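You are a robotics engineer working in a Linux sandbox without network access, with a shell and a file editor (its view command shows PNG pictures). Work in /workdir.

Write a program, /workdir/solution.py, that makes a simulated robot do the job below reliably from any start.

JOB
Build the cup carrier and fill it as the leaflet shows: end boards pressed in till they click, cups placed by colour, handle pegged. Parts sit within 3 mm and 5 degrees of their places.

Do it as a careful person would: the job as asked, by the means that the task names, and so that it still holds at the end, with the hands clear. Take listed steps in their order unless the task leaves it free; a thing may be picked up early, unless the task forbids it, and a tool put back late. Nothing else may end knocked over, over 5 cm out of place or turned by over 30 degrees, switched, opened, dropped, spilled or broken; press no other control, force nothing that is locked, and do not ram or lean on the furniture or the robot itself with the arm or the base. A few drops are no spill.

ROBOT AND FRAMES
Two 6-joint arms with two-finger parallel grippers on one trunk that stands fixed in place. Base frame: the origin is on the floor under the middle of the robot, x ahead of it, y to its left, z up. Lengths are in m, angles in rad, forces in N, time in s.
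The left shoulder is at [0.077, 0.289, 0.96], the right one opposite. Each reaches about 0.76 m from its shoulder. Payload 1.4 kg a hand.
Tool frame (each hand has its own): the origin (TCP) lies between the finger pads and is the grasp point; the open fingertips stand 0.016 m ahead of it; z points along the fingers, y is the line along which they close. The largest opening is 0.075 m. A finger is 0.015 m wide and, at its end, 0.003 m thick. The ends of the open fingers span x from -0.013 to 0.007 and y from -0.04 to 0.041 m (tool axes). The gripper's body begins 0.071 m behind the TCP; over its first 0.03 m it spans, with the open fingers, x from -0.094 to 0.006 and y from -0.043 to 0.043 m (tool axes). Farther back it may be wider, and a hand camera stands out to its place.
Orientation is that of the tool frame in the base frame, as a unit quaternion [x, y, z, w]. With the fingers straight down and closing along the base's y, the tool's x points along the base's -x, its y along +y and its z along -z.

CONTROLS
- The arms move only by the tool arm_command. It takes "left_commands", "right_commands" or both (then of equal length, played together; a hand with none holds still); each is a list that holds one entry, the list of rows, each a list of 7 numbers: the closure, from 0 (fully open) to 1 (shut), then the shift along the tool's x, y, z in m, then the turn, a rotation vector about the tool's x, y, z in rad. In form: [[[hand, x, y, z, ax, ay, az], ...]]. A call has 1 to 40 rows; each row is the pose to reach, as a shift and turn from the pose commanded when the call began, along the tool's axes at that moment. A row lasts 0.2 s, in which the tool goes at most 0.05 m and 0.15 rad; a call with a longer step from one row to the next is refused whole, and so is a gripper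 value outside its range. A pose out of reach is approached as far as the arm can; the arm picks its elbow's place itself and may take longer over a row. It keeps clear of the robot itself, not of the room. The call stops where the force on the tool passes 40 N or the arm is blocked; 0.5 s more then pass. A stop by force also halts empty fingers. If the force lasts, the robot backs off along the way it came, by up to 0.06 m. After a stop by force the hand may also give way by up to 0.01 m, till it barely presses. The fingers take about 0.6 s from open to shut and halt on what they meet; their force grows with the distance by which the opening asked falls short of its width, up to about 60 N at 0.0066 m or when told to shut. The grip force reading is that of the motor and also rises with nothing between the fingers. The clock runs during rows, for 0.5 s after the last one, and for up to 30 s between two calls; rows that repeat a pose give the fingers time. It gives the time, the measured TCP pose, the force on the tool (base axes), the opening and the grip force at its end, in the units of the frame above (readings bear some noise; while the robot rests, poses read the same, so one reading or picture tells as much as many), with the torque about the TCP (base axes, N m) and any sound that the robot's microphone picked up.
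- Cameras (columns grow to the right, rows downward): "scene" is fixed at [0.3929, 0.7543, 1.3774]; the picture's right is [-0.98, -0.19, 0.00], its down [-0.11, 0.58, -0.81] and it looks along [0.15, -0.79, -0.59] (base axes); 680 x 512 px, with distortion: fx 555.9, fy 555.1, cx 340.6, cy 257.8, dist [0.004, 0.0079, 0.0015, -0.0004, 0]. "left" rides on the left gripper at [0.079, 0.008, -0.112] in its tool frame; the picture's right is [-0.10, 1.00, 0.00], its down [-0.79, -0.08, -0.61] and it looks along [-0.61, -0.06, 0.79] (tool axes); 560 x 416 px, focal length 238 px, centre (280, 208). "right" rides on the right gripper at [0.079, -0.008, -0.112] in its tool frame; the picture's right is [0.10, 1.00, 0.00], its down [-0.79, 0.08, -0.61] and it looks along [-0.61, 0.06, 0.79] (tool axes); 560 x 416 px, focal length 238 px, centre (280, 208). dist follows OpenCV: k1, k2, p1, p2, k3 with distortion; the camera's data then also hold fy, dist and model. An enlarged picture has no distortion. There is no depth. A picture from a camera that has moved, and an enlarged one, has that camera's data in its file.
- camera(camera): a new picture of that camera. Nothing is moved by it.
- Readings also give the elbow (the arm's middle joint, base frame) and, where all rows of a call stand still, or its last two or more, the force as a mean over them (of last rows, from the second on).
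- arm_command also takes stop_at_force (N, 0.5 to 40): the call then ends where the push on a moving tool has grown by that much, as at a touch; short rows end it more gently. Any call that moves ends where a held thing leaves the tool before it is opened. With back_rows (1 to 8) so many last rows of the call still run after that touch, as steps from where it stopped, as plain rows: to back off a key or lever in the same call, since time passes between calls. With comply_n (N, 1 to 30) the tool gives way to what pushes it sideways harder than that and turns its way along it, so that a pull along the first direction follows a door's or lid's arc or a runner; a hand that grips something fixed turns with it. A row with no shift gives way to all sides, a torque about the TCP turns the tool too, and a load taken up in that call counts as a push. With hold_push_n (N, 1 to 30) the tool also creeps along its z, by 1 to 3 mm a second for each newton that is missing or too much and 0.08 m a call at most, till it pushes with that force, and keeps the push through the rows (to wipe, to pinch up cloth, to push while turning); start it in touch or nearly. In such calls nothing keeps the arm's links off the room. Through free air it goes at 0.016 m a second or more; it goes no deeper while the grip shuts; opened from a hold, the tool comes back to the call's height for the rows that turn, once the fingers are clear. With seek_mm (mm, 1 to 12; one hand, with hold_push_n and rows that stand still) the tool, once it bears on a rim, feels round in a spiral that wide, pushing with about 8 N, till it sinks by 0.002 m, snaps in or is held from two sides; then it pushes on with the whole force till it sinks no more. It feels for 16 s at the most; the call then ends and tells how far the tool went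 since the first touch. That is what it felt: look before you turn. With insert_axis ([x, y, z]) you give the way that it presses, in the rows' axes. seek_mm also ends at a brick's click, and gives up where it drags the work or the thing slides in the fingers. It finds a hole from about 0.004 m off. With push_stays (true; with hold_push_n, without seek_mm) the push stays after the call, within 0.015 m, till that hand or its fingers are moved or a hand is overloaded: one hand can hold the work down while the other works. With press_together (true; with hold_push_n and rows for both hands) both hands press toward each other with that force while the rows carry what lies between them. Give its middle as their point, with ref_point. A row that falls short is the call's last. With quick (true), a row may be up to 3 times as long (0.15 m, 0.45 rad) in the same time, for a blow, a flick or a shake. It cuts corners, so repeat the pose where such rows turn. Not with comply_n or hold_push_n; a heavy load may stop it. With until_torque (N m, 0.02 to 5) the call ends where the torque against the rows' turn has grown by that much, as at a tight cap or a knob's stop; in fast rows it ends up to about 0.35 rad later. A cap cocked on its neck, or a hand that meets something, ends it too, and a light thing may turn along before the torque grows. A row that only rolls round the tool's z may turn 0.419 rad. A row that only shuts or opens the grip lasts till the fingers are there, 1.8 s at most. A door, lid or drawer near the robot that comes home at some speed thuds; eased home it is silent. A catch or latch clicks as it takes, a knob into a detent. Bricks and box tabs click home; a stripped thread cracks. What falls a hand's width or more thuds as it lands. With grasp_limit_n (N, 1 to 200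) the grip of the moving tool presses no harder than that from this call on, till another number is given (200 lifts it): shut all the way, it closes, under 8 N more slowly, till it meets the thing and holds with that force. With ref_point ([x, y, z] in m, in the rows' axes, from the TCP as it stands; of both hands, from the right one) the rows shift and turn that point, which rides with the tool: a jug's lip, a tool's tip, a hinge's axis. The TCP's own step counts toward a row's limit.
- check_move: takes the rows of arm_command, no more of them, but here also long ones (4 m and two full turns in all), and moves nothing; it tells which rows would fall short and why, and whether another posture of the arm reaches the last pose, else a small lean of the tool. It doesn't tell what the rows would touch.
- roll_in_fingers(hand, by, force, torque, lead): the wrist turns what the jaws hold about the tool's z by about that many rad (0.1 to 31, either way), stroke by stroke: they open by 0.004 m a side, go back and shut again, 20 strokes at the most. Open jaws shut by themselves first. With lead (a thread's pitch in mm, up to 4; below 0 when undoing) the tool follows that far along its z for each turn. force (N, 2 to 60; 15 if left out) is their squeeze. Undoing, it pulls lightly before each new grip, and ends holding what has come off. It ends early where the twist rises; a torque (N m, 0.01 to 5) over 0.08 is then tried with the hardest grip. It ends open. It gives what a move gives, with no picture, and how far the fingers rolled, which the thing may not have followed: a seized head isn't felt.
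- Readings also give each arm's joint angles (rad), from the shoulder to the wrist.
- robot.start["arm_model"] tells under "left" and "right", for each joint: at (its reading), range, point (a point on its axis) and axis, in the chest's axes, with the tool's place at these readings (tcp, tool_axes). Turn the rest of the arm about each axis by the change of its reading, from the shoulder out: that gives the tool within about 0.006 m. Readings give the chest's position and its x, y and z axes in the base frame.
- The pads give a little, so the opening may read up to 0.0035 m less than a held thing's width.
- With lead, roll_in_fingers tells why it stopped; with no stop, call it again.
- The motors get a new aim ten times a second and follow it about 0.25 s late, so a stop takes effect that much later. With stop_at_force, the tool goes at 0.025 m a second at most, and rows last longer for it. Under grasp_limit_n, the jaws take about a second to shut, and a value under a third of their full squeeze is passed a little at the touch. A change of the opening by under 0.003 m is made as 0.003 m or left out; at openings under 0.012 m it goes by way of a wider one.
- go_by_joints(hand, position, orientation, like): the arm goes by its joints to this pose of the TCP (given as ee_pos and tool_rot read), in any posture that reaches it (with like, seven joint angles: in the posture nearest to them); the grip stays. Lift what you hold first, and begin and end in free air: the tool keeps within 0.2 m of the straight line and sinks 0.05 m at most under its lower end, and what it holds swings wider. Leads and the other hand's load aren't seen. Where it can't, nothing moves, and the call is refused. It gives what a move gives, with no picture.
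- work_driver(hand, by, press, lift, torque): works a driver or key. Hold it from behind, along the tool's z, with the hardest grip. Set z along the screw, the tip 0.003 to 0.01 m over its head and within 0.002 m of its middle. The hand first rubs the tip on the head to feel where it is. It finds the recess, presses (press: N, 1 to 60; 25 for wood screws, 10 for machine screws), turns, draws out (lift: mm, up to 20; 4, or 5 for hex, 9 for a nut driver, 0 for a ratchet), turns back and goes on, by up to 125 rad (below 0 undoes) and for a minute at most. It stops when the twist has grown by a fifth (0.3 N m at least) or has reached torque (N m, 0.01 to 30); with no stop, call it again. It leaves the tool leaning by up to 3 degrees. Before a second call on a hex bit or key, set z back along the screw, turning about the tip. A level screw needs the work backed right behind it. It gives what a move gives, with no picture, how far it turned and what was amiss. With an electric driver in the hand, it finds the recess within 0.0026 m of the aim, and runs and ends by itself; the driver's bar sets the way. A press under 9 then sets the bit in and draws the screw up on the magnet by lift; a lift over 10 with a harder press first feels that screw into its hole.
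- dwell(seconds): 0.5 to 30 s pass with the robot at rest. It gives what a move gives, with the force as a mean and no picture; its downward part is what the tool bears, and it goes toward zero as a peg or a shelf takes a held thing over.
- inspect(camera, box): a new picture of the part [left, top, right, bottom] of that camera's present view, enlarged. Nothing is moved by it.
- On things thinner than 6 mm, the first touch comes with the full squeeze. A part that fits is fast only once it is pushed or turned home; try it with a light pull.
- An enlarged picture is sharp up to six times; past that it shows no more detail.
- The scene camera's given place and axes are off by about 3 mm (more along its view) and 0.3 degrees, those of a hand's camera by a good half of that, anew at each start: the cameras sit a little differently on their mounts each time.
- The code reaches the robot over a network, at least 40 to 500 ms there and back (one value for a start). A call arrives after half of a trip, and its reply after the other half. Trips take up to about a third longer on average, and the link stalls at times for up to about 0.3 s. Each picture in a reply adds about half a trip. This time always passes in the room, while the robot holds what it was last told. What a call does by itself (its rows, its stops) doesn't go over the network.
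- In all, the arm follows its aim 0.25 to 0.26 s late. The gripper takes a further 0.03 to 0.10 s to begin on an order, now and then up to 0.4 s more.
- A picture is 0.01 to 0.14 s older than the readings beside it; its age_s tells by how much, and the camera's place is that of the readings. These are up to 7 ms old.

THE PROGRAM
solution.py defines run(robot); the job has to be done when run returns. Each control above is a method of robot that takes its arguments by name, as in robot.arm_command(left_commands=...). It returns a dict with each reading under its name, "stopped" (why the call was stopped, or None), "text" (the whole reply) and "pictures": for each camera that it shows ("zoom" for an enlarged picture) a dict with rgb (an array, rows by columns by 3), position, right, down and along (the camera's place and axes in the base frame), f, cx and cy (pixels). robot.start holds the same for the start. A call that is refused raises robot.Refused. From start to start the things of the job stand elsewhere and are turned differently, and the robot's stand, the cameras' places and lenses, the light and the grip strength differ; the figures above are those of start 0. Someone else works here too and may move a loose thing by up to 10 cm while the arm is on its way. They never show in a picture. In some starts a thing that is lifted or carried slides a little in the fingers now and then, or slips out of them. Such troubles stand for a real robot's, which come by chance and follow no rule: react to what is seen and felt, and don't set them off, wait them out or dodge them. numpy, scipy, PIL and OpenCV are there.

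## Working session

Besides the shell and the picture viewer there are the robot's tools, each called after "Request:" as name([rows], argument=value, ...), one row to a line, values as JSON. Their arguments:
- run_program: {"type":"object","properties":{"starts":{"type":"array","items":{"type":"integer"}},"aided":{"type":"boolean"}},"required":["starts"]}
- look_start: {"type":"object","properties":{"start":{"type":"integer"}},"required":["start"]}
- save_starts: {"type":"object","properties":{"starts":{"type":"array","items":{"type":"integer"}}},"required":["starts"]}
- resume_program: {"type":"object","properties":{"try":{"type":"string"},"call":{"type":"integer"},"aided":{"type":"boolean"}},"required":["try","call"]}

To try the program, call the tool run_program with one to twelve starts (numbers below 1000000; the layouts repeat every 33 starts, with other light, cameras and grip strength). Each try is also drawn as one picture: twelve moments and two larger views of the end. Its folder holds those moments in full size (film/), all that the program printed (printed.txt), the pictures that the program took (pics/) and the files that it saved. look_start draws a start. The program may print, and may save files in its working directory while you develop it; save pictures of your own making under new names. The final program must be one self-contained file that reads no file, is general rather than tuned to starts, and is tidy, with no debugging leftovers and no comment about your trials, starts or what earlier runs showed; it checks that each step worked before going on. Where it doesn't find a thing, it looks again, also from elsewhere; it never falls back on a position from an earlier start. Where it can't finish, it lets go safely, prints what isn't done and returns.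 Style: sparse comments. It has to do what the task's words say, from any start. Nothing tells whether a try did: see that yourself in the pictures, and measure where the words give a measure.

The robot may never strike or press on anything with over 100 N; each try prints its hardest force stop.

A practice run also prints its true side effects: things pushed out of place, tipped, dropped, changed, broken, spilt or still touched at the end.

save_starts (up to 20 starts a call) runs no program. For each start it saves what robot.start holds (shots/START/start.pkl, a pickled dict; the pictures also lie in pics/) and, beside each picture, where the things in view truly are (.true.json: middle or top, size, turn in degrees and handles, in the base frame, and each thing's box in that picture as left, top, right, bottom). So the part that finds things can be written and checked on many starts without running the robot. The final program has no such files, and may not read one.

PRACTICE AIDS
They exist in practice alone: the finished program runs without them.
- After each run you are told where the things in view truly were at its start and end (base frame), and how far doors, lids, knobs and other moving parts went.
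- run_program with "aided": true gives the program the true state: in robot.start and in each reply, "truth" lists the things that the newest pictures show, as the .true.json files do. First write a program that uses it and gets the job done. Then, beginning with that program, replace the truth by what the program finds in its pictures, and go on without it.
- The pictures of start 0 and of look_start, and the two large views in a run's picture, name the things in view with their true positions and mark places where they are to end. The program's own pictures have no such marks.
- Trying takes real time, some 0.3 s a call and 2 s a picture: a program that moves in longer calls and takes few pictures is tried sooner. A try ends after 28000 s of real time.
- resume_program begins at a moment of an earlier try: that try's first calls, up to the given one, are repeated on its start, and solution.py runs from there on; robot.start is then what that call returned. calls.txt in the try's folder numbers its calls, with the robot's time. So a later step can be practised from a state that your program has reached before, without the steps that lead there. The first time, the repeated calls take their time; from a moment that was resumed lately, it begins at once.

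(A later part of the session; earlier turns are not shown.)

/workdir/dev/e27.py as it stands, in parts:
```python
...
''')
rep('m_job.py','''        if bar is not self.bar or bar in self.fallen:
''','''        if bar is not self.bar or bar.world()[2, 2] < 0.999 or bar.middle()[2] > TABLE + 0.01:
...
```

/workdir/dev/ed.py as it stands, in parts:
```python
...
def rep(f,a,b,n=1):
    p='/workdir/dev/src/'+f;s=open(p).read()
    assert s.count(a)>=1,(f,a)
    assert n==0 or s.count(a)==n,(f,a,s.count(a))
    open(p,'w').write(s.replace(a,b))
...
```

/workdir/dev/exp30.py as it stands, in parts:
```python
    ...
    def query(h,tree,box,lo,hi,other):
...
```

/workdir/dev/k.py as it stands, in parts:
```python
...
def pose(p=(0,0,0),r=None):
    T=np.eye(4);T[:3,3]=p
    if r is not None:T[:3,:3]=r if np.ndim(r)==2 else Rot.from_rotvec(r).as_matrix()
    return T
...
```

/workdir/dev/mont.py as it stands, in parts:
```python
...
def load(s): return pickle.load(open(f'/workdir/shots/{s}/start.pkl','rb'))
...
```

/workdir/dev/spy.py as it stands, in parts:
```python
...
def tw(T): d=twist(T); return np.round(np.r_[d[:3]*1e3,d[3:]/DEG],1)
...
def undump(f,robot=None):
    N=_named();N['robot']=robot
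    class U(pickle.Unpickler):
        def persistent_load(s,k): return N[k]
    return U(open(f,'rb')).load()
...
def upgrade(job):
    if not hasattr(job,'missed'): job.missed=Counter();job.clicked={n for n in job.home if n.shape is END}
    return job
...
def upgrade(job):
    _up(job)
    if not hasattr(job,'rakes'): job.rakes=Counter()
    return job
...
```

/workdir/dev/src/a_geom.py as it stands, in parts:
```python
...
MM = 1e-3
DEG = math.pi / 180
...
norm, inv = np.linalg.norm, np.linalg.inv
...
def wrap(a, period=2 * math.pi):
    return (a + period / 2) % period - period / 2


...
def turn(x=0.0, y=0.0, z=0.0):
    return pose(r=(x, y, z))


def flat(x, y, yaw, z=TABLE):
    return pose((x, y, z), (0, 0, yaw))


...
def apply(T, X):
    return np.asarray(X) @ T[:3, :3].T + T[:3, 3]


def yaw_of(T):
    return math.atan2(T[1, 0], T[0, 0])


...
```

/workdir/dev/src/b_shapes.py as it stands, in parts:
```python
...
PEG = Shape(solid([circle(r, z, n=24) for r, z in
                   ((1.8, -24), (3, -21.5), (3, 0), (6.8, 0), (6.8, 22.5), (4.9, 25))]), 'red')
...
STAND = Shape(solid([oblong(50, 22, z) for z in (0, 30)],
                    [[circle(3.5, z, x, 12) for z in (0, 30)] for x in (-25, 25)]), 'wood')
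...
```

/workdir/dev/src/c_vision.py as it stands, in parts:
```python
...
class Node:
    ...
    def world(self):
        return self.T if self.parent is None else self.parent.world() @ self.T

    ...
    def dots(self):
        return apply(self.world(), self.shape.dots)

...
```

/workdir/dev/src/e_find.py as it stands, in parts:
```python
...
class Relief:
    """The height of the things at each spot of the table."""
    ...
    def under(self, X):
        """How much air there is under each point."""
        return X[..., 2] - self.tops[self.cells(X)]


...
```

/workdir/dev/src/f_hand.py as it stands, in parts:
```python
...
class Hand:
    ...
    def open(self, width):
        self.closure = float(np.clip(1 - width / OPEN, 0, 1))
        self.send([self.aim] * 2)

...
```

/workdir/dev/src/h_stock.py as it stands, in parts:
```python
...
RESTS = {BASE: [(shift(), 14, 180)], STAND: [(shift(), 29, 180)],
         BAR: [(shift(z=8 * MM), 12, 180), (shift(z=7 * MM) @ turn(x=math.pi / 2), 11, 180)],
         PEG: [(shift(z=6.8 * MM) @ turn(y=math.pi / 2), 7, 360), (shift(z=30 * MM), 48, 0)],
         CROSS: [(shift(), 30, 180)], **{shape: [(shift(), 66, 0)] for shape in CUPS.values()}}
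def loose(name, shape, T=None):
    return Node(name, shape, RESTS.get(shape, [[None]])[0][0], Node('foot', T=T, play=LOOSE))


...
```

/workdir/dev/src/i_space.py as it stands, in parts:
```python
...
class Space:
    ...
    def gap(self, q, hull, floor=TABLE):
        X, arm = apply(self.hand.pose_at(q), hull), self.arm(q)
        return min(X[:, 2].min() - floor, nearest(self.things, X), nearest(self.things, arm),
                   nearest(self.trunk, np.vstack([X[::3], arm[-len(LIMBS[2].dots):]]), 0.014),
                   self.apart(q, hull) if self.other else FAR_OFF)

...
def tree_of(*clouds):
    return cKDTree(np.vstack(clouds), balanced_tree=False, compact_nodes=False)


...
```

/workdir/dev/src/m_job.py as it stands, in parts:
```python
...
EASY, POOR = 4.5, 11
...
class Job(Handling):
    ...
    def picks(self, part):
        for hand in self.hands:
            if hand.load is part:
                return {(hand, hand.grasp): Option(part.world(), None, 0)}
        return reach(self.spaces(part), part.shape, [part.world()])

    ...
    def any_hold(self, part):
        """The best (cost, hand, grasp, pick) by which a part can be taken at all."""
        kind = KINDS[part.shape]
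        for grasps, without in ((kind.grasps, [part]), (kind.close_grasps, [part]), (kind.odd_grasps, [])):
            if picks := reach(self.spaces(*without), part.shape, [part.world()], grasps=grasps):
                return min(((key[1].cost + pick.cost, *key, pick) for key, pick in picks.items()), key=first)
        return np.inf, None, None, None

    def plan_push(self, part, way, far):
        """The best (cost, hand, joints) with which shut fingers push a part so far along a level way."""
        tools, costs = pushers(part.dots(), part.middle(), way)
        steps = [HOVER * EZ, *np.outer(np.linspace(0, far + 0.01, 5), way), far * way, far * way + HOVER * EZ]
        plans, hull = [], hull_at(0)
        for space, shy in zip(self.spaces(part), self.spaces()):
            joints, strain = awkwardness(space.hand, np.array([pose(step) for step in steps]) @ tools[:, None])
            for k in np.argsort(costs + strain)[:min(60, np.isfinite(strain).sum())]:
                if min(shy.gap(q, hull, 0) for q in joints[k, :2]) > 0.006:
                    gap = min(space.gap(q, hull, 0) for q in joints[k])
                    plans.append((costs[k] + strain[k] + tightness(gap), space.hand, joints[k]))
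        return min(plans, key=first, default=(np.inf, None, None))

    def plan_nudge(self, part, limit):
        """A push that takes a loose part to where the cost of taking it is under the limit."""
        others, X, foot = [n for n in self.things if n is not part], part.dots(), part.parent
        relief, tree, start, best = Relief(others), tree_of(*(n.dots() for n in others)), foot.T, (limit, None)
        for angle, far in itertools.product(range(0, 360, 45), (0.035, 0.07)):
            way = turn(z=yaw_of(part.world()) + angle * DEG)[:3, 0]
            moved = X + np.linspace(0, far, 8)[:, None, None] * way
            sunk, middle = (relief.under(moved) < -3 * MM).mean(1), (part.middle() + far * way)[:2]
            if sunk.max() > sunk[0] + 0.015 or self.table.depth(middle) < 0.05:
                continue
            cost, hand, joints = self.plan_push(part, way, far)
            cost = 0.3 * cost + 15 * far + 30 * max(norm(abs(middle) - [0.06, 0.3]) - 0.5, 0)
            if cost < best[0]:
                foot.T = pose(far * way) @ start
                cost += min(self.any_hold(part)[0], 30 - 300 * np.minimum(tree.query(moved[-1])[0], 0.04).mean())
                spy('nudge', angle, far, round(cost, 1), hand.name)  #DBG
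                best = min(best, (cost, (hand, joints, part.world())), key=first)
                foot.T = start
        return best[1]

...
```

```bash
cd /workdir/dev; cat src/k_cell.py
```

```text
# ---------------------------------------------------------------- the two hands among the things

DROOP = 0.035
IN_PLANE = np.array([1, 0, 1, 0, 1, 0])
SLIPPING = np.array([6 * MM, 1 * MM, 6 * MM, 0.7 * DEG, 6 * DEG, 0.7 * DEG])


def has_slid(T, least):
    """Whether a pose differs from none by more than so many mm or degrees."""
    return max(norm(twist(T)[:3]) / MM, norm(twist(T)[3:]) / DEG) > least


def slips(hand):
    """Ways in which a part may have slid in the fingers: out of them, round, or downward."""
    down = -hand.tool.T[2, :3] * [1, 0, 1]
    return ([shift(z=(10 + z) * MM) @ turn(y=angle * DEG) @ shift(z=-10 * MM)
             for angle in (0, -7, 7, -18, 18, -35, 35) for z in (0, 13)]
            + [pose(down * far * MM) @ turn(y=angle * DEG) for far in (13, 24, 35, 46) for angle in (0, -8, 8)])


def pinched(part):
    """Whether some of a held part is between the finger pads."""
    x, _, z = apply(part.parent.T @ part.T, part.shape.dots).T
    return ((z < 17 * MM) & (x > -0.025) & (x < 8 * MM)).any()


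class Cell:
    """Moves the hands about and keeps what is known of the things up to date."""

    def __init__(self, robot):
        self.hands = [Hand(robot, 'left', 1), Hand(robot, 'right', -1)]
        self.things, self.stock, self.table = [], [], ANYWHERE
        self.clicked, self.fallen, self.missed = set(), set(), Counter()

    def other(self, hand):
        return self.hands[hand is self.hands[0]]

    def family(self, node):
        """The things that share a foot with this one, and so move with it."""
        return [n for n in self.things if n.chain()[-1] is node.chain()[-1]]

    def space(self, hand, without=(), shy=True):
        things = [n for n in self.things if n not in (*without, hand.load)]
        return Space(hand, things, self.other(hand) if shy else None)

    def spaces(self, *without):
        return [self.space(hand, without, shy=False) for hand in self.hands]

    def way_to(self, hand, goal):
        """A way with room for the load to slide down in the fingers, or else with less."""
        hulls, space = [hull_at(hand.width)], self.space(hand)
        for droop in (0, DROOP) if hand.load else ():
            hulls.append(np.vstack([hulls[-1], apply(inv(hand.tool.T), hand.load.dots() - droop * EZ)]))
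        hull = hulls[len(hulls) // 2]
        legs = route(space, hand.q, goal, hulls[2], [0.012]) if hand.load else None
        legs = legs or route(space, hand.q, goal, hull)
        if legs is None and (apart := space.apart(hand.q, hull)) < 0.01:
            space.shyness += apart - 0.01
            legs = route(space, hand.q, goal, hull)
        return legs

    def follow(self, hand, legs):
        for leg, pace in zip(legs, (0.6, 1, 0.45)):
            if leg:
                start = hand.q
                hand.drive(leg, pace)
                if hand.adrift and leg is legs[1]:
                    hand.jump(hand.aim)
                if norm(hand.tool.T[:3, 3] - hand.pose_at(leg[-1])[:3, 3]) > 0.035 and not hand.adrift:
                    hand.drive(leg[-2::-1] + [start], 0.5)
                    raise Upset(f'the {hand.name} hand was held up on its way')

    def try_travel(self, hand, goal):
        legs = self.way_to(hand, goal)
        if legs is not None:
            spy('travel', hand.name, [len(leg) for leg in legs])  #DBG
            self.follow(hand, legs)
        return legs is not None

    def travel(self, hand, goal):
        hand.slack = between(np.eye(4), hand.slack, 0.6)
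        hand.refresh()
        if not (self.try_travel(hand, goal) or self.try_park(self.other(hand)) and self.try_travel(hand, goal)):
            raise Upset(f'the {hand.name} hand has no clear way')

    def try_park(self, hand):
        T = stance(hand, PARKED)
        return norm((hand.tool.T - T)[:3, 3]) < 0.04 or self.try_travel(hand, backward(hand.side, T)[0])

    def park(self, hand):
        if not (self.try_park(hand) or self.try_park(self.other(hand)) and self.try_park(hand)):
            raise Upset(f'the {hand.name} hand has no clear way back')

    def make_room(self, hand, joints):
        space = self.space(hand)
        space.things = space.other
        if min(space.gap(q, hull_at(OPEN), 0) for q in joints) < 0.018:
            self.park(self.other(hand))

    def look(self, sights, subject, guesses=()):
        """Takes a picture for each (hand, points to show) and fits the hands and the things near them to these."""
        views = [hand.view(focus, self.other(hand).body) for hand, focus in sights]
        spy_look(self, views, sights, subject, guesses)  #DBG
        return self.match(views, sights, subject, guesses)

    def match(self, views, sights, subject, guesses):
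        centre = np.vstack([focus for _, focus in sights]).mean(0)
        nodes = [n for n in self.things if n.shape is not LEAFLET and norm(n.middle() - centre) < n.shape.radius + 0.12]
        free = {m: m.play for n in nodes + [hand.tool for hand, _ in sights] for m in n.chain() if m.play is not None}
        before = {n: n.T for n in free}
        priors = {n: T for n, T in before.items() if n.seat is None}
        held = next((hand for hand in self.hands if hand.load is subject), None)

        def attempt(start, stages):
            settle(start)
            fit = Fit(views, nodes, self.things, free, stages, priors)
            shares = [fit.support(nodes, view)[0] for view in views]
            own, count = fit.support([subject])
            merit = np.mean(shares) + 0.5 * (own * count + 5 * np.mean(shares)) / (count + 5) - 2e-4 * fit.cost
            return merit, min(shares), fit, {n: n.T for n in free}

        tries = [attempt(before, FINE), attempt(before, COARSE)]
        if max(tries, key=first)[1] < 0.7 or max(tries, key=first)[2].support([subject])[0] < 0.55:
            tries.append(attempt(before, WIDE))
        unmoved = {n: T for n, T in before.items() if n.seat is not None and n is not subject.parent}
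        tries.append(attempt({**max(tries, key=first)[3], **unmoved}, FINE[1:]))
        _, _, fit, poses = max(tries, key=first)
        settle(poses)
        share = fit.support([subject])[0]
        if held and share < max(0.55, subject.share - 0.05):
            guesses = slips(held)
        for _ in range(2):
            if not self.reconsider(views, subject, guesses, bool(held), share):
                break
            _, _, fit, _ = attempt({n: n.T for n in free}, COARSE if held else FINE)
            share = fit.support([subject])[0]
        spy('look', [round(v.zoom, 1) for v in views], [round(fit.support(nodes, v)[0], 2) for v in views], round(fit.cost), *[tw(inv(before[h.tool]) @ h.tool.T) for h, _ in sights], [round(t[0], 2) for t in tries], round(share, 2), [round(fit.support([subject], v)[0], 2) for v in views])  #DBG
        spy_fit(self, views, fit, subject)  #DBG
        subject.share = fit.support([subject])[0]
        for node in nodes:
            family = self.family(node)
            if node is family[0] and node.shape not in (RACK, STAND) and node.chain()[-1].name == 'foot':
                plain = fit.support(family)[1] > (15 if subject in family else 35)
                astray = plain and evidence(views, family, self.things, fit) < 0.25
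            else:
                astray = node is subject and fit.support([node])[1] > 15 and subject.share < 0.3
            if astray:
                settle(before)
                raise Upset(f'the {node.name} is not where it was', None if held and node is subject else node)
        for hand in self.hands:
            hand.trust()
        return fit

    def reconsider(self, views, part, guesses, held, share):
        """Tries other ways in which a part may sit in its seat or in the fingers; tells whether one is better."""
        seat, tries = part.parent, [(share + 0.04 + 0.04 * (held and len(views) < 2), part.parent.T)]
        for guess in guesses:
            seat.T = seat.seat @ guess
            play, prior = (SLIPPING, {seat: seat.T}) if held else (seat.play, None)
            share, count = Fit(views, [part], self.things, {seat: play}, COARSE, prior).support([part])
            slid = inv(seat.seat) @ seat.T
            if count > 15 and (not held or has_slid(slid, 5) and pinched(part)):
                tries.append((share - norm(slid[:3, 3]), seat.T))
        seat.T = max(tries, key=first)[1]
        better = seat.T is not tries[0][1]
        if better and held:
            seat.seat = untwist(twist(seat.T) * IN_PLANE)
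        if better: spy('reconsidered', tw(tries[0][1]), tw(seat.T), round(tries[0][0], 2), round(max(tries, key=first)[0], 2))  #DBG
        return better

    def watch(self, hand, points, worker_joints):
        """Takes a hand to where its camera sees the points from another side than the working hand's does."""
        worker, centre = self.other(hand), points.mean(0)
        ghosts = [n for q in worker_joints for n in worker.ghost(q)]
        own = unit(centre - worker.eye.world()[:3, 3])
        eye, hull = hand.eye.T, hull_at(hand.width)
        ahead = [shift(*-(eye[:3, 3] + distance * unit(np.array([-0.24, side, 1]))))
                 for distance in (0.25, 0.3, 0.37) for side in (-0.4, 0, 0.4)]
        tools = np.array([hanging(*centre, heading, lean, sway) for heading in range(-120, 121, 15)
                          for lean in (10, 25, 40, 52, 63) for sway in (-20, 0, 20)])
        tools = np.vstack([(tools[:, None] @ np.array(ahead)).reshape(-1, 4, 4), [hand.tool.T]])
        joints, margin = hand.joints_for(tools)
        sight = centre - (tools @ eye)[:, :3, 3]
        cost = (2 * abs(unit(sight) @ own) ** 2 + 4 * norm(sight, axis=1) + 2 * abs(unit(sight)[:, 2] + 0.5)
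                + 0.1 * abs(joints - hand.q).sum(1))
        cost[-1] -= 0.3
        space, choices = self.space(hand, shy=False), []
        space.other = tree_of(*(n.dots() for n in ghosts))
        for k in [k for k in np.argsort(cost) if margin[k] > 0.1]:
            if len(choices) > 5 and cost[k] > min(choices)[0]:
                break
            if space.gap(joints[k], hull) > 0.02:
                hand.tool.T = tools[k]
                choices.append((cost[k] + 4 - 4 * hand.lens.sees(points, self.things + ghosts[:7], 6 * MM).mean(), k))
        hand.refresh()
        for _, k in sorted(choices)[:8]:
            spy('watch', round(_, 1), k, sight[k])  #DBG
            if k == len(tools) - 1 or self.try_travel(hand, joints[k]):
                return True
        if not self.try_park(hand):
            raise Upset(f'the {hand.name} hand has no clear way back')
        return False

    def outlooks(self, spot):
        """The free hands: one where it is, then each at the stances that face the spot best."""
        hands = [hand for hand in self.hands if not hand.load]
        yield min(hands, key=lambda h: norm(h.tool.T[:3, 3] - spot))
        stances = [(hand, stance(hand, numbers)) for hand in hands for numbers in SURVEY]
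        for hand, T in sorted(stances, key=lambda s: norm(apply(inv(s[1] @ s[0].eye.T), spot) * [1, 1, 0.5])):
            goal = backward(hand.side, T)[0]
            self.make_room(hand, [goal])
            if self.try_travel(hand, goal):
                hand.slack = np.eye(4)
                hand.refresh()
                yield hand

    def seek(self, views, node, family, known, area):
        """Looks for a thing as it should stand on the table."""
        foot, parts = node.chain()[-1], [n for n in family if n.shape is not RACK]
        foot.play = LOOSE
        if len(family) > 1 or node.shape is BASE:
            level = 0.04 if len(parts) > 2 else 0.014
            return search(views, foot, parts, known, area, level, 2 * math.pi, seen=node in self.things)
        return hunt(views, node, known, area) if node.shape in RESTS else 0.0

    def check_others(self, views, lost):
        """What seems lost may have dragged something along, or be hidden by something else that was moved."""
        for node in sorted(self.things, key=lambda n: norm(n.middle() - lost.middle())):
            family, foot = self.family(node), node.parent
            if node is family[0] and node.shape in RESTS and lost not in family and node not in self.fallen:
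                known, was = [n for n in self.things if n not in (*family, lost)], {node: node.T, foot: foot.T}
                near = self.table.near(node.middle(), 0.14)
                worth = weigh(views, foot, family, known, LOOSE) if norm(node.middle() - lost.middle()) < 0.3 else 1
                if worth > SEEN or self.seek(views, node, family, known, near) < max(0.55, worth + 0.15):
                    settle(was)
                else: spy('MOVED', node.name, tw(was[foot]), tw(foot.T))  #DBG

    def has_left(self, views, part):
        """Whether a part is missing from its seat, while what it sat in stands where it was."""
        host, others = self.family(part)[0], [n for n in self.things if n is not part]
        return (sum(view.shows(part, others)[0] for view in views) > 500
                and weigh(views, host.parent, [host], [n for n in others if n is not host], LOOSE) > SEEN
                and weigh(views, part.parent, [part], others, part.parent.play) < 0.25)

    def find_again(self, node):
        """Looks for a thing, with all that rests on it; a part that seems to have fallen has to be found so twice."""
        foot, was_seen = node.chain()[-1], node in self.things
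        family = [n for n in self.stock if n.chain()[-1] is foot]
        known, was = [n for n in self.things if n not in family], {node: node.T, foot: foot.T}
        spot, views, guess, combed = node.middle(), [], None, 0
        near = self.table.near(spot, 0.19) if was_seen else self.table
        may_fall = was_seen and family == [node] and node.shape in KINDS
        was_seated = was_seen and node is not family[0]
        for count, hand in enumerate(self.outlooks(spot), 1):
            foci = [None] + ([] if guess is None or not hand.lens.sees(guess, []).any() else [guess])
            views += [hand.view(focus, self.other(hand).body).freeze() for focus in foci]
            if was_seen and count < 6:
                self.check_others(views, node)
            if was_seated and count > 1 and self.has_left(views, node):
                set_free(node)
                return self.find_again(node)
            worth = self.seek(views, node, family, known, near if count < 6 else self.table)
            if may_fall and node.shape.hue == 'wood' and (Relief(known).under(node.dots()) < -8 * MM).mean() > 0.15:
                worth = 0
            spy('again', node.name, count, round(worth, 2), node.middle())  #DBG
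            found = count > was_seated and worth > max(SEEN, 0.65 - 0.04 * count + 0.12 * may_fall, combed)
            if not found and may_fall and count > 2 and count % 2:
                settle(was)
                combed = comb(views, node, known, self.table)
                spy('combed', round(combed, 2), tw(node.world()))  #DBG
                found = (combed > max(0.55, worth - 0.05) and guess is not None
                         and norm(node.middle() - guess.mean(0)) < 0.008)
                guess = corners(node)
                self.fallen |= {node} if found else set()
            spy_views(views, family, known)  #DBG
            if found:
                self.things += [n for n in family if n not in self.things]
                return None
            settle(was)
        raise Failed(f'the {node.name} was not found')
```

```bash
cd /workdir/dev; cat > t106.py <<'E'
from off2 import *
J,_=undump(f'../runs/035_start96/ck0806.pkl');upgrade(J)
part=J.pegs[0]
others, X, foot = [n for n in J.things if n is not part], part.dots(), part.parent
relief=Relief(others);start=foot.T
st=[n for n in J.things if n.shape is STAND][0]
for angle, far in itertools.product(range(0, 360, 15), (0.035, 0.07)):
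    way = turn(z=yaw_of(part.world()) + angle * DEG)[:3, 0]
    moved = X + np.linspace(0, far, 8)[:, None, None] * way
    sunk, middle = (relief.under(moved) < -3 * MM).mean(1), (part.middle() + far * way)[:2]
    if sunk.max()>.1: continue
    t=time.time();c=J.plan_push(part,way,far)[0];t=time.time()-t
    foot.T=pose(far*way)@start;h=J.any_hold(part)[0];foot.T=start
    print(angle,far,way.round(2),sunk.max().round(2),round(c,1),round(h,1),round(t,1),'s',flush=True)
E
OMP_NUM_THREADS=1 python t106.py; cat src/f_hand.py
```

```text
165 0.035 [ 1.   -0.03  0.  ] 0.0 4.3 inf 0.3 s
165 0.07 [ 1.   -0.03  0.  ] 0.01 4.5 4.4 0.3 s
180 0.035 [0.97 0.23 0.  ] 0.0 inf 8.4 0.3 s
180 0.07 [0.97 0.23 0.  ] 0.0 inf 4.3 0.3 s
195 0.035 [0.88 0.48 0.  ] 0.0 inf 6.2 0.3 s
195 0.07 [0.88 0.48 0.  ] 0.0 inf 4.3 0.3 s
210 0.035 [0.73 0.69 0.  ] 0.0 inf 5.1 0.3 s
210 0.07 [0.73 0.69 0.  ] 0.0 inf 4.1 0.3 s
225 0.035 [0.52 0.85 0.  ] 0.0 inf 3.3 0.3 s
225 0.07 [0.52 0.85 0.  ] 0.0 inf 4.1 0.4 s
240 0.035 [0.28 0.96 0.  ] 0.0 inf 3.1 0.4 s
240 0.07 [0.28 0.96 0.  ] 0.0 inf 3.1 0.4 s
255 0.035 [0.03 1.   0.  ] 0.0 inf 3.1 0.4 s
255 0.07 [0.03 1.   0.  ] 0.0 inf 3.1 0.4 s
270 0.035 [-0.23  0.97  0.  ] 0.0 inf 3.1 0.4 s
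270 0.07 [-0.23  0.97  0.  ] 0.0 inf 3.1 0.4 s
285 0.035 [-0.48  0.88  0.  ] 0.0 inf 3.3 0.4 s
285 0.07 [-0.48  0.88  0.  ] 0.0 inf 2.4 0.6 s
300 0.035 [-0.69  0.73  0.  ] 0.0 inf 3.8 0.4 s
300 0.07 [-0.69  0.73  0.  ] 0.0 inf 1.9 0.4 s
315 0.035 [-0.85  0.52  0.  ] 0.0 inf 4.3 0.4 s
315 0.07 [-0.85  0.52  0.  ] 0.0 inf 1.9 0.5 s
330 0.035 [-0.96  0.28  0.  ] 0.0 inf 6.2 0.4 s
330 0.07 [-0.96  0.28  0.  ] 0.0 inf 3.1 0.4 s
345 0.035 [-1.    0.03  0.  ] 0.0 4.3 6.5 0.4 s
345 0.07 [-1.    0.03  0.  ] 0.0 4.3 6.5 0.4 s
# ---------------------------------------------------------------- one arm with its hand and camera

OPEN = 0.075
LASH = np.array([2.1, 2.0, 0.8, 0.0, 0.9, 0.8]) * 1e-3
STIFFNESS = np.array([80.0, 80, 80, 20, 20, 20])
FRICTION = np.array([4.9, 3, 7, 5.3, 7.2, 6.6]) * 1e-3
FRICTION_PER_REACH = np.array([0, 25, 0, 0, 0, 0]) * 1e-3
CLOSE_ENOUGH = np.array([1.0, 1.2, 1.5, 2, 3, 3]) * 1e-3
SHAKE, SHAKE_PERIODS = np.array([2.2, 1.6, 2.2, 3, 3, 3]), np.array([4.3, 3.4, 5.2, 3.8, 4.7, 3.1])
ERRORS = np.r_[[0.003] * 3, 0.007, 0.007, 0.003, 0.01, 0.015, 0.015, [0.04] * 3, [0.0014] * 3, [0.002] * 3]


def hull_at(width):
    return np.vstack([FINGERS[0].dots - EY * width / 2, FINGERS[1].dots + EY * width / 2, PALM.dots, BOOM.dots])


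class Hand:
    """Keeps the tool's true pose, from the readings and what the pictures showed to be amiss with them."""

    def __init__(self, robot, name, side):
        self.robot, self.name, self.side = robot, name, side
        self.tool = Node(name, play=spread(2.5, 2.5, 0.4, 0.4))
        self.eye = Node('camera', parent=self.tool)
        self.fingers = [Node('finger', shape, parent=self.tool) for shape in FINGERS]
        self.gripper = self.fingers + [Node('palm', shape, parent=self.tool) for shape in (PALM, BOOM)]
        self.limbs = [Node('limb', shape) for shape in LIMBS]
        self.body = self.gripper + self.limbs
        self.frame, self.offsets, self.slack = np.eye(4), np.zeros(6), np.eye(4)
        self.way, self.push = np.zeros(6), np.zeros(3)
        self.sag = np.zeros(6)
        self.closure, self.load, self.grasp, self.cloth = 0.0, None, None, None
        self.heard, self.adrift = '', False
        self.read(robot.start)
        self.goal, self.aim = self.q, self.tool.T
        picture = robot.start['pictures'][name]
        self.mount = self.eye.T = inv(self.tool.T) @ camera_pose(picture)
        self.lens = View(picture, self.eye, self.gripper[:3], np.zeros(3))
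        self.lens.rgb = None  #DBG

    def set_errors(self, errors):
        errors, shoulder = errors * ERRORS, shift(0.06, 0.3 * self.side, 0.96)
        self.frame, self.offsets = shoulder @ untwist(errors[:6]) @ inv(shoulder), errors[6:12]
        self.eye.T = self.mount @ untwist(errors[12:])

    def pose_at(self, q):
        return self.frame @ forward(self.side, q + self.offsets) @ self.slack

    def joints_for(self, T):
        return backward(self.side, inv(self.frame) @ T @ inv(self.slack), self.offsets)

    def limbs_at(self, q):
        return [self.frame @ F for F in links(self.side, q + self.offsets)[1:4]]

    def read(self, reply):
        """The joint readings are coarse, so the tool's pose is used to sharpen them."""
        q = np.delete(reply[self.name + '_joint angles'], 2)
        T = pose(reply[self.name + '_ee_pos'], Rotation.from_quat(reply[self.name + '_tool_rot']).as_matrix())
        F, weight = forward(self.side, q), np.array([6, 6, 6, 1, 1, 1])
        miss = np.r_[T[:3, 3] - F[:3, 3], twist(T @ inv(F))[3:]]
        J = joint_rates(self.side, q) * weight[:, None]
        self.q = q + np.linalg.solve(J.T @ J + np.eye(6), J.T @ (miss * weight)) - LASH * self.way
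        self.width = float(reply[self.name + '_grip_width'])
        self.force = np.array(reply[self.name + '_ft_force'])
        self.refresh()

    def refresh(self):
        self.tool.T = self.pose_at(self.q)
        for finger, side in zip(self.fingers, (-1, 1)):
            finger.T = shift(y=side * self.width / 2)
        for limb, T in zip(self.limbs, self.limbs_at(self.q)):
            limb.T = T

    def trust(self):
        """Takes the tool's pose, as a fit has left it, for the true one."""
        self.slack = self.slack @ inv(self.pose_at(self.q)) @ self.tool.T

    def ghost(self, q):
        """The arm and hand as they would stand at these joint angles."""
        return ([Node(n.name, n.shape, self.pose_at(q) @ n.T) for n in self.gripper]
                + [Node('limb', shape, T) for shape, T in zip(LIMBS, self.limbs_at(q))])

    def jump(self, T):
        """Goes by the robot's own path to a pose as it is read; for free air only."""
        q = backward(self.side, T)[0]
        self.way = np.where(abs(q - self.goal) > 0.03, np.sign(q - self.goal), self.way)
        self.read(self.robot.go_by_joints(hand=self.name, position=T[:3, 3].tolist(), like=np.insert(q, 2, 0).tolist(),
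                                          orientation=Rotation.from_matrix(T[:3, :3]).as_quat().tolist()))
        self.goal, self.aim, self.adrift = q, T, False

    def send(self, poses, **options):
        rows, last = [], self.aim
        for T in poses:
            step = twist(inv(last) @ T)
            n = int(max(norm(step[:3]) / 0.048, norm(step[3:]) / 0.14)) + 1
            rows += [between(last, T, (k + 1) / n) for k in range(n)]
            last = T
        for k in range(0, len(rows), 40):
            self.play([self.aim] + rows[k:k + 40], options)

    def play(self, poses, options):
        rows = [[self.closure, *twist(inv(poses[0]) @ T).tolist()] for T in poses[1:]]
        reply = self.robot.arm_command(**{self.name + '_commands': [rows]}, **options)
        self.aim, stopped = poses[-1], reply['stopped']
        self.read(reply)
        self.heard += ' '.join(line for line in reply['text'].splitlines() if line.startswith('heard'))
        spy_reply(self, reply)  #DBG
        if stopped:
            self.aim = forward(self.side, self.q)
        elif short := re.search(r'out of reach.*?\(row (\d+): ([^;]*);(?: short by ([\d.]+) m)?', reply['text']):
            reached, asked = poses[int(short[1]) - 1:][:2]
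            self.aim = between(asked, reached, min(1, float(short[3] or 1) / (norm((asked - reached)[:3, 3]) + 1e-6)))
            stopped = short[2]
        if stopped:
            self.goal, self.push, self.adrift = self.q, np.zeros(3), True
        if self.load and ('left the tool' in reply['text'] or self.width < 0.5 * self.grasp.width):
            raise Upset(f'the {self.load.name} slipped out of the {self.name} hand', self.load)
        if stopped:
            raise Stopped(f'the {self.name} arm was stopped: {stopped}')

    def friction(self, q):
        return FRICTION + FRICTION_PER_REACH * norm(joint_rates(self.side, q)[:3, 0])

    def command(self, q, push):
        q = q + self.sag + joint_rates(self.side, q)[:3].T @ push / STIFFNESS
        return forward(self.side, np.clip(q, Q_LOW + 0.004, Q_HIGH - 0.004))

    def shake(self, push, vigour=1.0, rows=12):
        """Jiggles all joints just past their friction while pushing lightly, so that a part slips into its seat."""
        t = np.arange(1, rows + 1)[:, None]
        waves = np.sin(2 * math.pi * t / SHAKE_PERIODS + 1e4 * self.q) * np.minimum(np.minimum(t, rows - t) / 2, 1)
        self.push, self.way = np.array(push, float), np.zeros(6)
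        self.send([self.command(self.goal + w * vigour * SHAKE * self.friction(self.goal), self.push) for w in waves])

    def drive(self, path, pace=1.0, push=(0, 0, 0), free=True):
        """Eases the joints along a path, leading them by what friction holds back and by what `push` (N) needs."""
        path = np.vstack([self.q if free else self.goal, path])
        path = np.vstack([path[0]] + [np.linspace(a, b, int(abs(b - a).max() / 0.05) + 2)[1:]
                                      for a, b in zip(path, path[1:])])
        poses = [forward(self.side, q) for q in path]
        steps = np.array([twist(inv(a) @ b) for a, b in zip(poses, poses[1:])])
        effort = np.r_[0, np.cumsum(np.maximum(norm(steps[:, :3], axis=1) / 0.035, norm(steps[:, 3:], axis=1) / 0.1)
                                    + 1e-9)] / pace
        u = np.linspace(0, 1, int(max(1.5 * effort[-1], norm(push - self.push) / 2.5)) + 3)[1:]
        u = u * u * (3 - 2 * u)
        rows = np.array([np.interp(u * effort[-1], effort, column) for column in path.T]).T
        aims, run = [], np.zeros(6)
        for q, change, s in zip(rows, np.diff(np.vstack([path[0], rows]), axis=0), u):
            self.way = np.clip(self.way + change / 2e-3, -1, 1)
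            run = np.where(run * change >= 0, run, 0) + change
            drag = self.friction(q) * np.sign(run) * (abs(run) > CLOSE_ENOUGH)
            aims.append(self.command(q + drag, self.push + s * (push - self.push)))
        self.goal, self.push = path[-1], np.array(push, float)
        before = self.q  #DBG
        self.send(aims)
        spy_move(self, before, drag, pace, free)  #DBG
        if free:
            self.sag = self.sag + [0.25, 0.45, 0.45, 0.45, 0.25, 0.25] * np.clip(self.goal - self.q, -0.012, 0.012) * (drag != 0)
            self.sag = np.clip(self.sag, -0.03, 0.03)

    def straight(self, T, start):
        start = self.pose_at(start)
        count = int(norm(T[:3, 3] - start[:3, 3]) / 0.01) + 1
        q = self.joints_for(np.array([between(start, T, (k + 1) / count) for k in range(count)]))[0]
        return np.clip(q, Q_LOW, Q_HIGH)

    def slide(self, T, pace=0.3, push=(0, 0, 0), free=True):
        self.drive(self.straight(T, self.q if free else self.goal), pace, push, free)

    def relax(self):
        self.goal = self.q
        self.drive(self.q, free=False)

    def press(self, push):
        self.drive(self.goal, push=push, free=False)

    def open(self, width):
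        self.closure = float(np.clip(1 - width / OPEN, 0, 1))
        self.send([self.aim] * 2)

    def shut(self, force):
        self.closure = 1.0
        self.send([self.aim] * 5, grasp_limit_n=force)

    def view(self, focus=None, hiders=()):
        """A picture, enlarged about the points `focus` as far as the camera has them in view."""
        size = self.lens.size
        uv = np.array([[0, 0], size]) if focus is None else np.clip(self.lens.project(focus), 0, size)
        part = max((np.ptp(uv, axis=0) + 24) / size)
        if part > 0.9:
            picture = self.robot.camera(camera=self.name)['pictures'][self.name]
        else:
            half = max(part, 0.25) * size / 2
            middle = np.clip((uv.min(0) + uv.max(0)) / 2, half, size - half)
            box = np.round(np.r_[middle - half, middle + half]).astype(int).tolist()
            picture = self.robot.inspect(camera=self.name, box=box)['pictures']['zoom']
        view = View(picture, self.eye, [*self.lens.body, *hiders], self.cloth)
        view.zoom, self.cloth = view.f / self.lens.f, view.cloth
        return view
```

```bash
cd /workdir/dev; cat off.py | head -40; ls st*.pkl | wc -l; cat > t107.py <<'E'
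from off2 import *
E=pickle.load(open('env.pkl','rb'))
for n in sorted(E):
    H,S=world(n)
    if os.path.exists(f'st{n}.pkl'):
        for p,T in zip(S.pegs,[T for k,T in pickle.load(open(f'st{n}.pkl','rb'))['T'] if k=='peg']): p.T=RESTS[PEG][int(T[2,2]>.5)][0];p.parent.T=T@inv(p.T)
    if E[n]['stand'] is None: print(n,'no stand',[tw(p.world()) for p in S.pegs]);continue
    st=loose('stand',STAND,E[n]['stand'])
    print(n,[(round(1e3*tree_of(st.dots()).query(p.dots())[0].min()),(1e3*apply(inv(st.world()),p.middle())).round()) for p in S.pegs], round(1e3*tree_of(S.pegs[0].dots()).query(S.pegs[1].dots())[0].min()))
E
OMP_NUM_THREADS=1 python t107.py
```

```text
from dbg import *
class R0:
    def __init__(s,n): s.start=load(n)
def world(n):
    r=R0(n);H=[Hand(r,'left',1),Hand(r,'right',-1)]
    for h in H: h.q=h.goal=backward(h.side,stance(h,PARKED))[0];h.refresh()
    S=Stock.__new__(Stock);tr=truth(n);N=tnodes(tr)
    S.base=loose('base',BASE,N['base'].T);S.rack=loose('rack',RACK,N['rack'].T)
    S.plates=[Node(nm,s,parent=seated(shift(0,(k-3)*.036,.006),S.rack.parent,IN_RACK)) for k,(nm,s) in enumerate(zip('LLLXXEE',[LONG]*3+[CROSS]*2+[END]*2))]
    C=[N[k].T for k in N if k[0]=='c'];rng=np.random.default_rng(n);rng.shuffle(C)
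    S.cups=[loose('c',CUPS[h],T) for T,h in zip(C,['blue','green','white']*2)]
    S.bar=loose('B',BAR,shift(z=-.008)@N['bar'].T);S.pegs=[]
    for t in tr:
        if t['name']=='handle peg':
            p=loose('p',PEG,flat(*t['centre'][:2],rng.uniform(0,7)));S.pegs.append(p)
            if not t['tilt']: p.T=shift(z=.03)
    S.things=[S.base,S.rack,*S.plates,*S.cups,S.bar,*S.pegs]
    return H,S
if __name__=='__main__':
  for n in range(int(sys.argv[1]),33,2):
    H,S=world(n);t=time.time();out=''
    if len(sys.argv)>2: S.base.parent.T=flat(*eval(sys.argv[2]))
    free={k:list(v) for k,v in PLACES.items()}
    for p in [*S.plates,*sorted(S.cups,key=lambda c:c.shape.hue=='white'),S.bar,*S.pegs]:
        if not free[p.shape]: continue
        sp=[Space(h,[x for x in S.things if x is not p]) for h in H];B=S.base.world()
        picks=reach(sp,p.shape,[p.world()]);puts=reach(sp,p.shape,[B@T for T in free[p.shape]],True)
        b=pair(picks,puts);k=0
        if b[1]: k=int(np.argmin([norm((B@T)[:3,3]-b[4].part[:3,3]) for T in free[p.shape]]));out+=f' {p.name}{b[1].name[0]}{b[0]:<4.1f}'
        else: out+=f' {p.name}'+('-' if picks else 'P')+('-' if puts else 'Q')+'***'
        p.T=np.eye(4);p.parent=Node('s',T=free[p.shape].pop(k),parent=S.base.parent)
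    print(f'{n:2d} {B[0,3]:.2f} {B[1,3]:5.2f} {wrap(yaw_of(B)/DEG-90,180)+90:4.0f}',out,round(time.time()-t),flush=True)
10
0 [(42, array([-102.,   17.,    7.])), (27, array([ 17., -64.,   7.]))] 111
1 [(24, array([-24.,  64.,   7.])), (44, array([-75., -66.,   7.]))] 123
2 no stand [array([ 391. , -443. ,  736.8,  -28.9,   86.6,   28.9]), array([ 543. , -381. ,  736.8,   90.3,   52.8,  -90.3])]
3 [(46, array([-109.,  -42.,    7.])), (1, array([22., 34.,  7.]))] 115
4 no stand [array([ 440. , -509. ,  736.8,   88.2,   54.7,  -88.2]), array([ 487., -434.,  760.,    0.,    0.,  151.])]
5 [(37, array([-100.,   39.,    7.])), (0, array([26.,  0., 31.]))] 110
6 no stand [array([ 313. , -337. ,  736.8,   81.1,   60.8,  -81.1]), array([ 487. , -450. ,  736.8,   68.9,   69.5,  -68.9])]
7 no stand [array([ 392. , -330. ,  736.8,  -69.5,   69.1,   69.5]), array([ 440. , -422. ,  760. ,    0. ,    0. ,  120.4])]
8 no stand [array([ 306. , -326. ,  736.8,   34.2,   85.2,  -34.2]), array([ 383. , -412. ,  760. ,    0. ,    0. ,  -11.1])]
9 no stand [array([ 439. , -323. ,  736.8,   37.6,   84.2,  -37.6]), array([ 492. , -419. ,  736.8,   56.5,   76.6,  -56.5])]
10 no stand [array([ 508. , -453. ,  736.8,  -46.6,   81. ,   46.6]), array([ 307. , -429. ,  736.8,  113. ,   25.8, -113. ])]
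11 no stand [array([ 450. , -294. ,  736.8,  -46.2,   81.1,   46.2]), array([ 562. , -394. ,  736.8,   -9.6,   89.6,    9.6])]
12 [(74, array([-145.,    2.,    7.])), (1, array([-48.,  27.,  30.]))] 74
13 no stand [array([ 538. , -426. ,  736.8,  -80.1,   61.6,   80.1])]
14 [(84, array([-156.,  -11.,    7.])), (6, array([24., 53.,  7.]))] 165
15 [(49, array([114., -34.,   7.])), (6, array([-53.,  35.,   7.]))] 142
16 [(0, array([25., -0., 31.])), (81, array([ -96., -106.,    7.]))] 148
17 no stand [array([ 356. , -470. ,  736.8, -108.9,   31.6,  108.9]), array([ 453. , -467. ,  736.8,  -66.5,   71. ,   66.5])]
18 no stand [array([ 337. , -377. ,  736.8,  -26. ,   87.2,   26. ]), array([ 533. , -365. ,  736.8,  -22.7,   87.9,   22.7])]
19 no stand [array([ 387. , -397. ,  736.8,  -93.8,   49.3,   93.8]), array([ 459. , -442. ,  736.8,   55.8,   76.9,  -55.8])]
20 no stand [array([ 441. , -283. ,  736.8,  110.6,   29.2, -110.6]), array([ 326. , -367. ,  736.8, -118.8,   16.6,  118.8])]
21 [(7, array([-63.,  -7.,   7.])), (24, array([ 94., -33.,   7.]))] 129
22 no stand [array([ 434. , -425. ,  736.8,   75.2,   65.3,  -75.2]), array([ 552. , -383. ,  736.8,  125.1,    4.6, -125.1])]
23 no stand [array([ 328. , -433. ,  736.8,  -35.6,   84.8,   35.6]), array([ 579. , -422. ,  736.8,   75.1,   65.3,  -75.1])]
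24 no stand [array([ 383. , -482. ,  736.8,  100. ,   42.7, -100. ]), array([ 586. , -404. ,  736.8,   98.5,   44.4,  -98.5])]
25 no stand [array([ 392. , -469. ,  736.8, -108.9,   31.6,  108.9]), array([ 568. , -380. ,  736.8,   -0.6,   90. ,    0.6])]
26 no stand [array([ 469. , -424. ,  736.8,   57.4,   76.1,  -57.4]), array([ 573. , -312. ,  736.8,   26.5,   87.1,  -26.5])]
27 no stand [array([ 454. , -435. ,  760. ,    0. ,    0. ,   13.5]), array([ 562. , -481. ,  736.8,   33.9,   85.3,  -33.9])]
28 [(57, array([120.,  55.,   7.])), (55, array([  1., -86.,   7.]))] 146
29 no stand [array([ 429. , -432. ,  760. ,    0. ,    0. ,  106.4]), array([ 472. , -357. ,  736.8,  -40.4,   83.3,   40.4])]
30 no stand [array([ 527. , -377. ,  736.8,   92.3,   50.8,  -92.3]), array([ 567. , -384. ,  736.8,   36. ,   84.7,  -36. ])]
31 no stand [array([ 377. , -472. ,  736.8,   68. ,   70.1,  -68. ]), array([ 452. , -464. ,  736.8,  -12.5,   89.4,   12.5])]
32 no stand [array([ 394. , -420. ,  736.8,  -97.2,   45.8,   97.2]), array([ 472. , -345. ,  736.8,   65.3,   71.7,  -65.3])]
```

```bash
cd /workdir/dev; cat > e29.py <<'E'
from ed import *
rep('m_job.py','''            for k in np.argsort(costs + strain)[:min(60, np.isfinite(strain).sum())]:
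                if min(shy.gap(q, hull, 0) for q in joints[k, :2]) > 0.006:''','''            for k in np.argsort(costs + strain)[:min(90, np.isfinite(strain).sum())]:
                if all(shy.gap(q, hull, 0) > 4.5 * MM for q in joints[k, 1::-1]):''')
rep('m_job.py','itertools.product(range(0, 360, 45), (0.035, 0.07))','itertools.product(range(0, 360, 15 if part.shape is PEG else 30), (0.035, 0.07))')
E
cat ed.py; python e29.py; cat > t108.py <<'E'
from off2 import *
J,_=undump(f'../runs/035_start96/ck0806.pkl');upgrade(J)
part=J.pegs[0];foot=part.parent
st=[n for n in J.things if n.shape is STAND][0];tr=tree_of(st.dots())
rng=np.random.default_rng(int(sys.argv[1]))
for i in range(14):
    st.parent.T=flat(rng.uniform(.42,.57),rng.uniform(-.44,-.38),rng.uniform(-.4,.4));tr=tree_of(st.dots())
    a=rng.uniform(0,2*np.pi);yaw=yaw_of(st.world())+(rng.uniform(0,2*np.pi) if i%2 else rng.integers(4)*np.pi/2+rng.normal()*.1)
    for r in np.arange(.13,0,-.001):
        foot.T=flat(*(st.middle()[:2]+r*np.array([np.cos(a),np.sin(a)])),yaw)
        if tr.query(part.dots())[0].min()<.002: break
    t=time.time();c=J.any_hold(part)[0];p=None;n=len(J.picks(part))
    if c>POOR: p=J.plan_nudge(part,c)
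    print((1e3*apply(inv(st.world()),part.middle())).round(),round(wrap((yaw-yaw_of(st.world()))/DEG,360)),'picks',n,'hold',round(c,1),p and ('nudge',(1e3*(p[2]-part.world())[:2,3]).round()),round(time.time()-t),'s',flush=True)
E
(OMP_NUM_THREADS=1 python t108.py 1 > /tmp/a.txt &  OMP_NUM_THREADS=1 python t108.py 2 > /tmp/b.txt; wait); cat /tmp/a.txt /tmp/b.txt
```

```text
import sys
def rep(f,a,b,n=1):
    p='/workdir/dev/src/'+f;s=open(p).read()
    assert s.count(a)>=1,(f,a)
    assert n==0 or s.count(a)==n,(f,a,s.count(a))
    open(p,'w').write(s.replace(a,b))
def cut(f,a,z,b):
    "replace from the start of a up to (not including) z; z=None: to the end"
    p='/workdir/dev/src/'+f;s=open(p).read()
    assert s.count(a)==1,(f,a,s.count(a))
    i=s.index(a);j=len(s) if z is None else s.index(z,i+1)
    open(p,'w').write(s[:i]+b+s[j:])
[75. -3.  7.] 3 picks 3 hold 3.0 None 0 s
[58.  7.  7.] -89 picks 0 hold inf None 16 s
[-5. 47.  7.] 93 picks 8 hold 3.2 None 0 s
[-16.  48.   7.] -90 picks 2 hold 3.4 None 0 s
[ 43. -30.   7.] -1 picks 1 hold 7.6 None 0 s
[-66.  19.   7.] 42 picks 2 hold 5.5 None 0 s
[ 43. -30.   7.] -176 picks 0 hold inf ('nudge', array([-64., -28.])) 17 s
[-14. -43.   7.] -53 picks 4 hold 2.4 None 0 s
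[-76.  16.   7.] -180 picks 3 hold 2.9 None 0 s
[  4. -47.   7.] 69 picks 1 hold 5.6 None 0 s
[ 47. -30.   7.] -175 picks 0 hold inf ('nudge', array([-70.,  -1.])) 7 s
[70. 16.  7.] -128 picks 0 hold inf ('nudge', array([ -2., -35.])) 15 s
[ 1. 31.  7.] -176 picks 0 hold inf None 10 s
[ 52. -40.   7.] 152 picks 0 hold inf ('nudge', array([35.,  1.])) 5 s
[59. 20.  7.] 97 picks 5 hold 6.1 None 0 s
[-15. -34.   7.] -158 picks 0 hold inf ('nudge', array([-70.,   4.])) 1 s
[-43.  30.   7.] 179 picks 0 hold inf None 16 s
[14. 44.  7.] 125 picks 2 hold 3.9 None 0 s
[-10.  47.   7.] -78 picks 1 hold 8.5 None 0 s
[-0. 44.  7.] -42 picks 0 hold inf ('nudge', array([-61.,  35.])) 11 s
[-56.  47.   7.] -91 picks 2 hold 3.7 None 0 s
[ 44. -33.   7.] -139 picks 3 hold 5.2 None 0 s
[-21.  48.   7.] -82 picks 2 hold 6.1 None 0 s
[-73.  34.   7.] -37 picks 1 hold 4.7 None 0 s
[-76. -15.   7.] -178 picks 3 hold 3.0 None 0 s
[ 7. 42.  7.] -143 picks 0 hold inf ('nudge', array([-55.,  43.])) 11 s
[58. 22.  7.] 76 picks 7 hold 3.0 None 0 s
[-13. -36.   7.] -153 picks 3 hold 7.9 None 0 s
```

```bash
cd /workdir/dev; cat > e30.py <<'E'
from ed import *
rep('m_job.py','''        for angle, far in itertools.product(range(0, 360, 15 if part.shape is PEG else 30), (0.035, 0.07)):
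            way = turn(z=yaw_of(part.world()) + angle * DEG)[:3, 0]
''','''        neighbour = min(others, key=lambda n: norm(n.dots() - part.middle(), axis=1).min())
        along = yaw_of((neighbour if part.shape is PEG else part).world())
        for angle, far in itertools.product(range(0, 360, 15 if part.shape is PEG else 45), (0.035, 0.07)):
            way = turn(z=along + angle * DEG)[:3, 0]
''')
E
python e30.py; cat > t108.py <<'E'
from off2 import *
J,_=undump(f'../runs/035_start96/ck0806.pkl');upgrade(J)
part=J.pegs[0];foot=part.parent
st=[n for n in J.things if n.shape is STAND][0];tr=tree_of(st.dots())
rng=np.random.default_rng(int(sys.argv[1]))
for i in range(16):
    st.parent.T=flat(rng.uniform(.42,.57),rng.uniform(-.44,-.38),rng.uniform(-.4,.4));tr=tree_of(st.dots())
    k=rng.integers(4);a=yaw_of(st.world())+k*np.pi/2+rng.uniform(-.9,.9)*(1 if k%2 else .35);yaw=yaw_of(st.world())+(k+1+2*rng.integers(2))*np.pi/2+rng.normal()*.12
    for r in np.arange(.13,0,-.0005):
        foot.T=flat(*(st.middle()[:2]+r*np.array([np.cos(a),np.sin(a)])),yaw)
        if tr.query(part.dots())[0].min()<.0015: break
    t=time.time();c=J.any_hold(part)[0];p=None;n=len(J.picks(part))
    if c>POOR: p=J.plan_nudge(part,c)
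    print((1e3*apply(inv(st.world()),part.middle())).round(),round(wrap((yaw-yaw_of(st.world()))/DEG,360)),'picks',n,'hold',round(c,1),p and ('nudge',(1e3*(inv(st.world())[:3,:3]@(p[2]-part.world())[:3,3])[:2]).round()),round(time.time()-t),'s',flush=True)
E
(OMP_NUM_THREADS=1 python t108.py 1 > /tmp/a.txt &  OMP_NUM_THREADS=1 python t108.py 2 > /tmp/b.txt; wait); cat /tmp/a.txt /tmp/b.txt
```

```text
[-11. -30.   7.] -177 picks 0 hold inf ('nudge', array([-70.,  -0.])) 8 s
[56. 10.  7.] 94 picks 0 hold inf None 18 s
[ 56. -13.   7.] 88 picks 0 hold inf None 19 s
[60. -0.  7.] 97 picks 3 hold 5.8 None 0 s
[-20. -29.   7.] 1 picks 0 hold inf None 7 s
[-27.  30.   7.] 5 picks 1 hold 10.3 None 0 s
[-22.  31.   7.] -5 picks 0 hold inf ('nudge', array([-70.,   0.])) 8 s
[-57.  -9.   7.] 87 picks 0 hold inf None 11 s
[ 18. -30.   7.] -3 picks 0 hold inf None 5 s
[ -2. -30.   7.] 178 picks 0 hold inf ('nudge', array([-70.,  -0.])) 6 s
[13. 31.  7.] -3 picks 0 hold inf ('nudge', array([70., -0.])) 8 s
[ -0. -30.   7.] -2 picks 0 hold inf None 5 s
[-31.  33.   7.] -10 picks 0 hold inf ('nudge', array([-70.,   0.])) 10 s
[-59.  11.   7.] 82 picks 2 hold 7.8 None 0 s
[59. -6.  7.] 93 picks 1 hold 9.5 None 0 s
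[-59.   2.   7.] -105 picks 3 hold 6.8 None 0 s
[-6. 33.  7.] -172 picks 0 hold inf ('nudge', array([-70.,  -0.])) 10 s
[57.  2.  7.] -92 picks 3 hold 6.2 None 0 s
[59. 17.  7.] -94 picks 0 hold inf ('nudge', array([-0., 70.])) 18 s
[-58. -14.   7.] 93 picks 0 hold inf None 13 s
[-59.  15.   7.] 80 picks 2 hold 7.1 None 0 s
[-7. 30.  7.] 2 picks 0 hold inf None 10 s
[58. 15.  7.] 102 picks 1 hold 8.1 None 0 s
[-61.  -1.   7.] -81 picks 3 hold 6.7 None 0 s
[-59. -15.   7.] -82 picks 2 hold 8.6 None 0 s
[59. -4.  7.] -95 picks 3 hold 6.7 None 0 s
[ 60. -18.   7.] 94 picks 0 hold inf ('nudge', array([18., 68.])) 15 s
[-58.   0.   7.] 100 picks 3 hold 7.5 None 0 s
[60. 18.  7.] -96 picks 0 hold inf ('nudge', array([ 17., -30.])) 12 s
[ 30. -30.   7.] 6 picks 3 hold 6.5 None 0 s
[-58.  15.   7.] 98 picks 4 hold 5.6 None 0 s
[58. -4.  7.] 84 picks 2 hold 7.1 None 0 s
```

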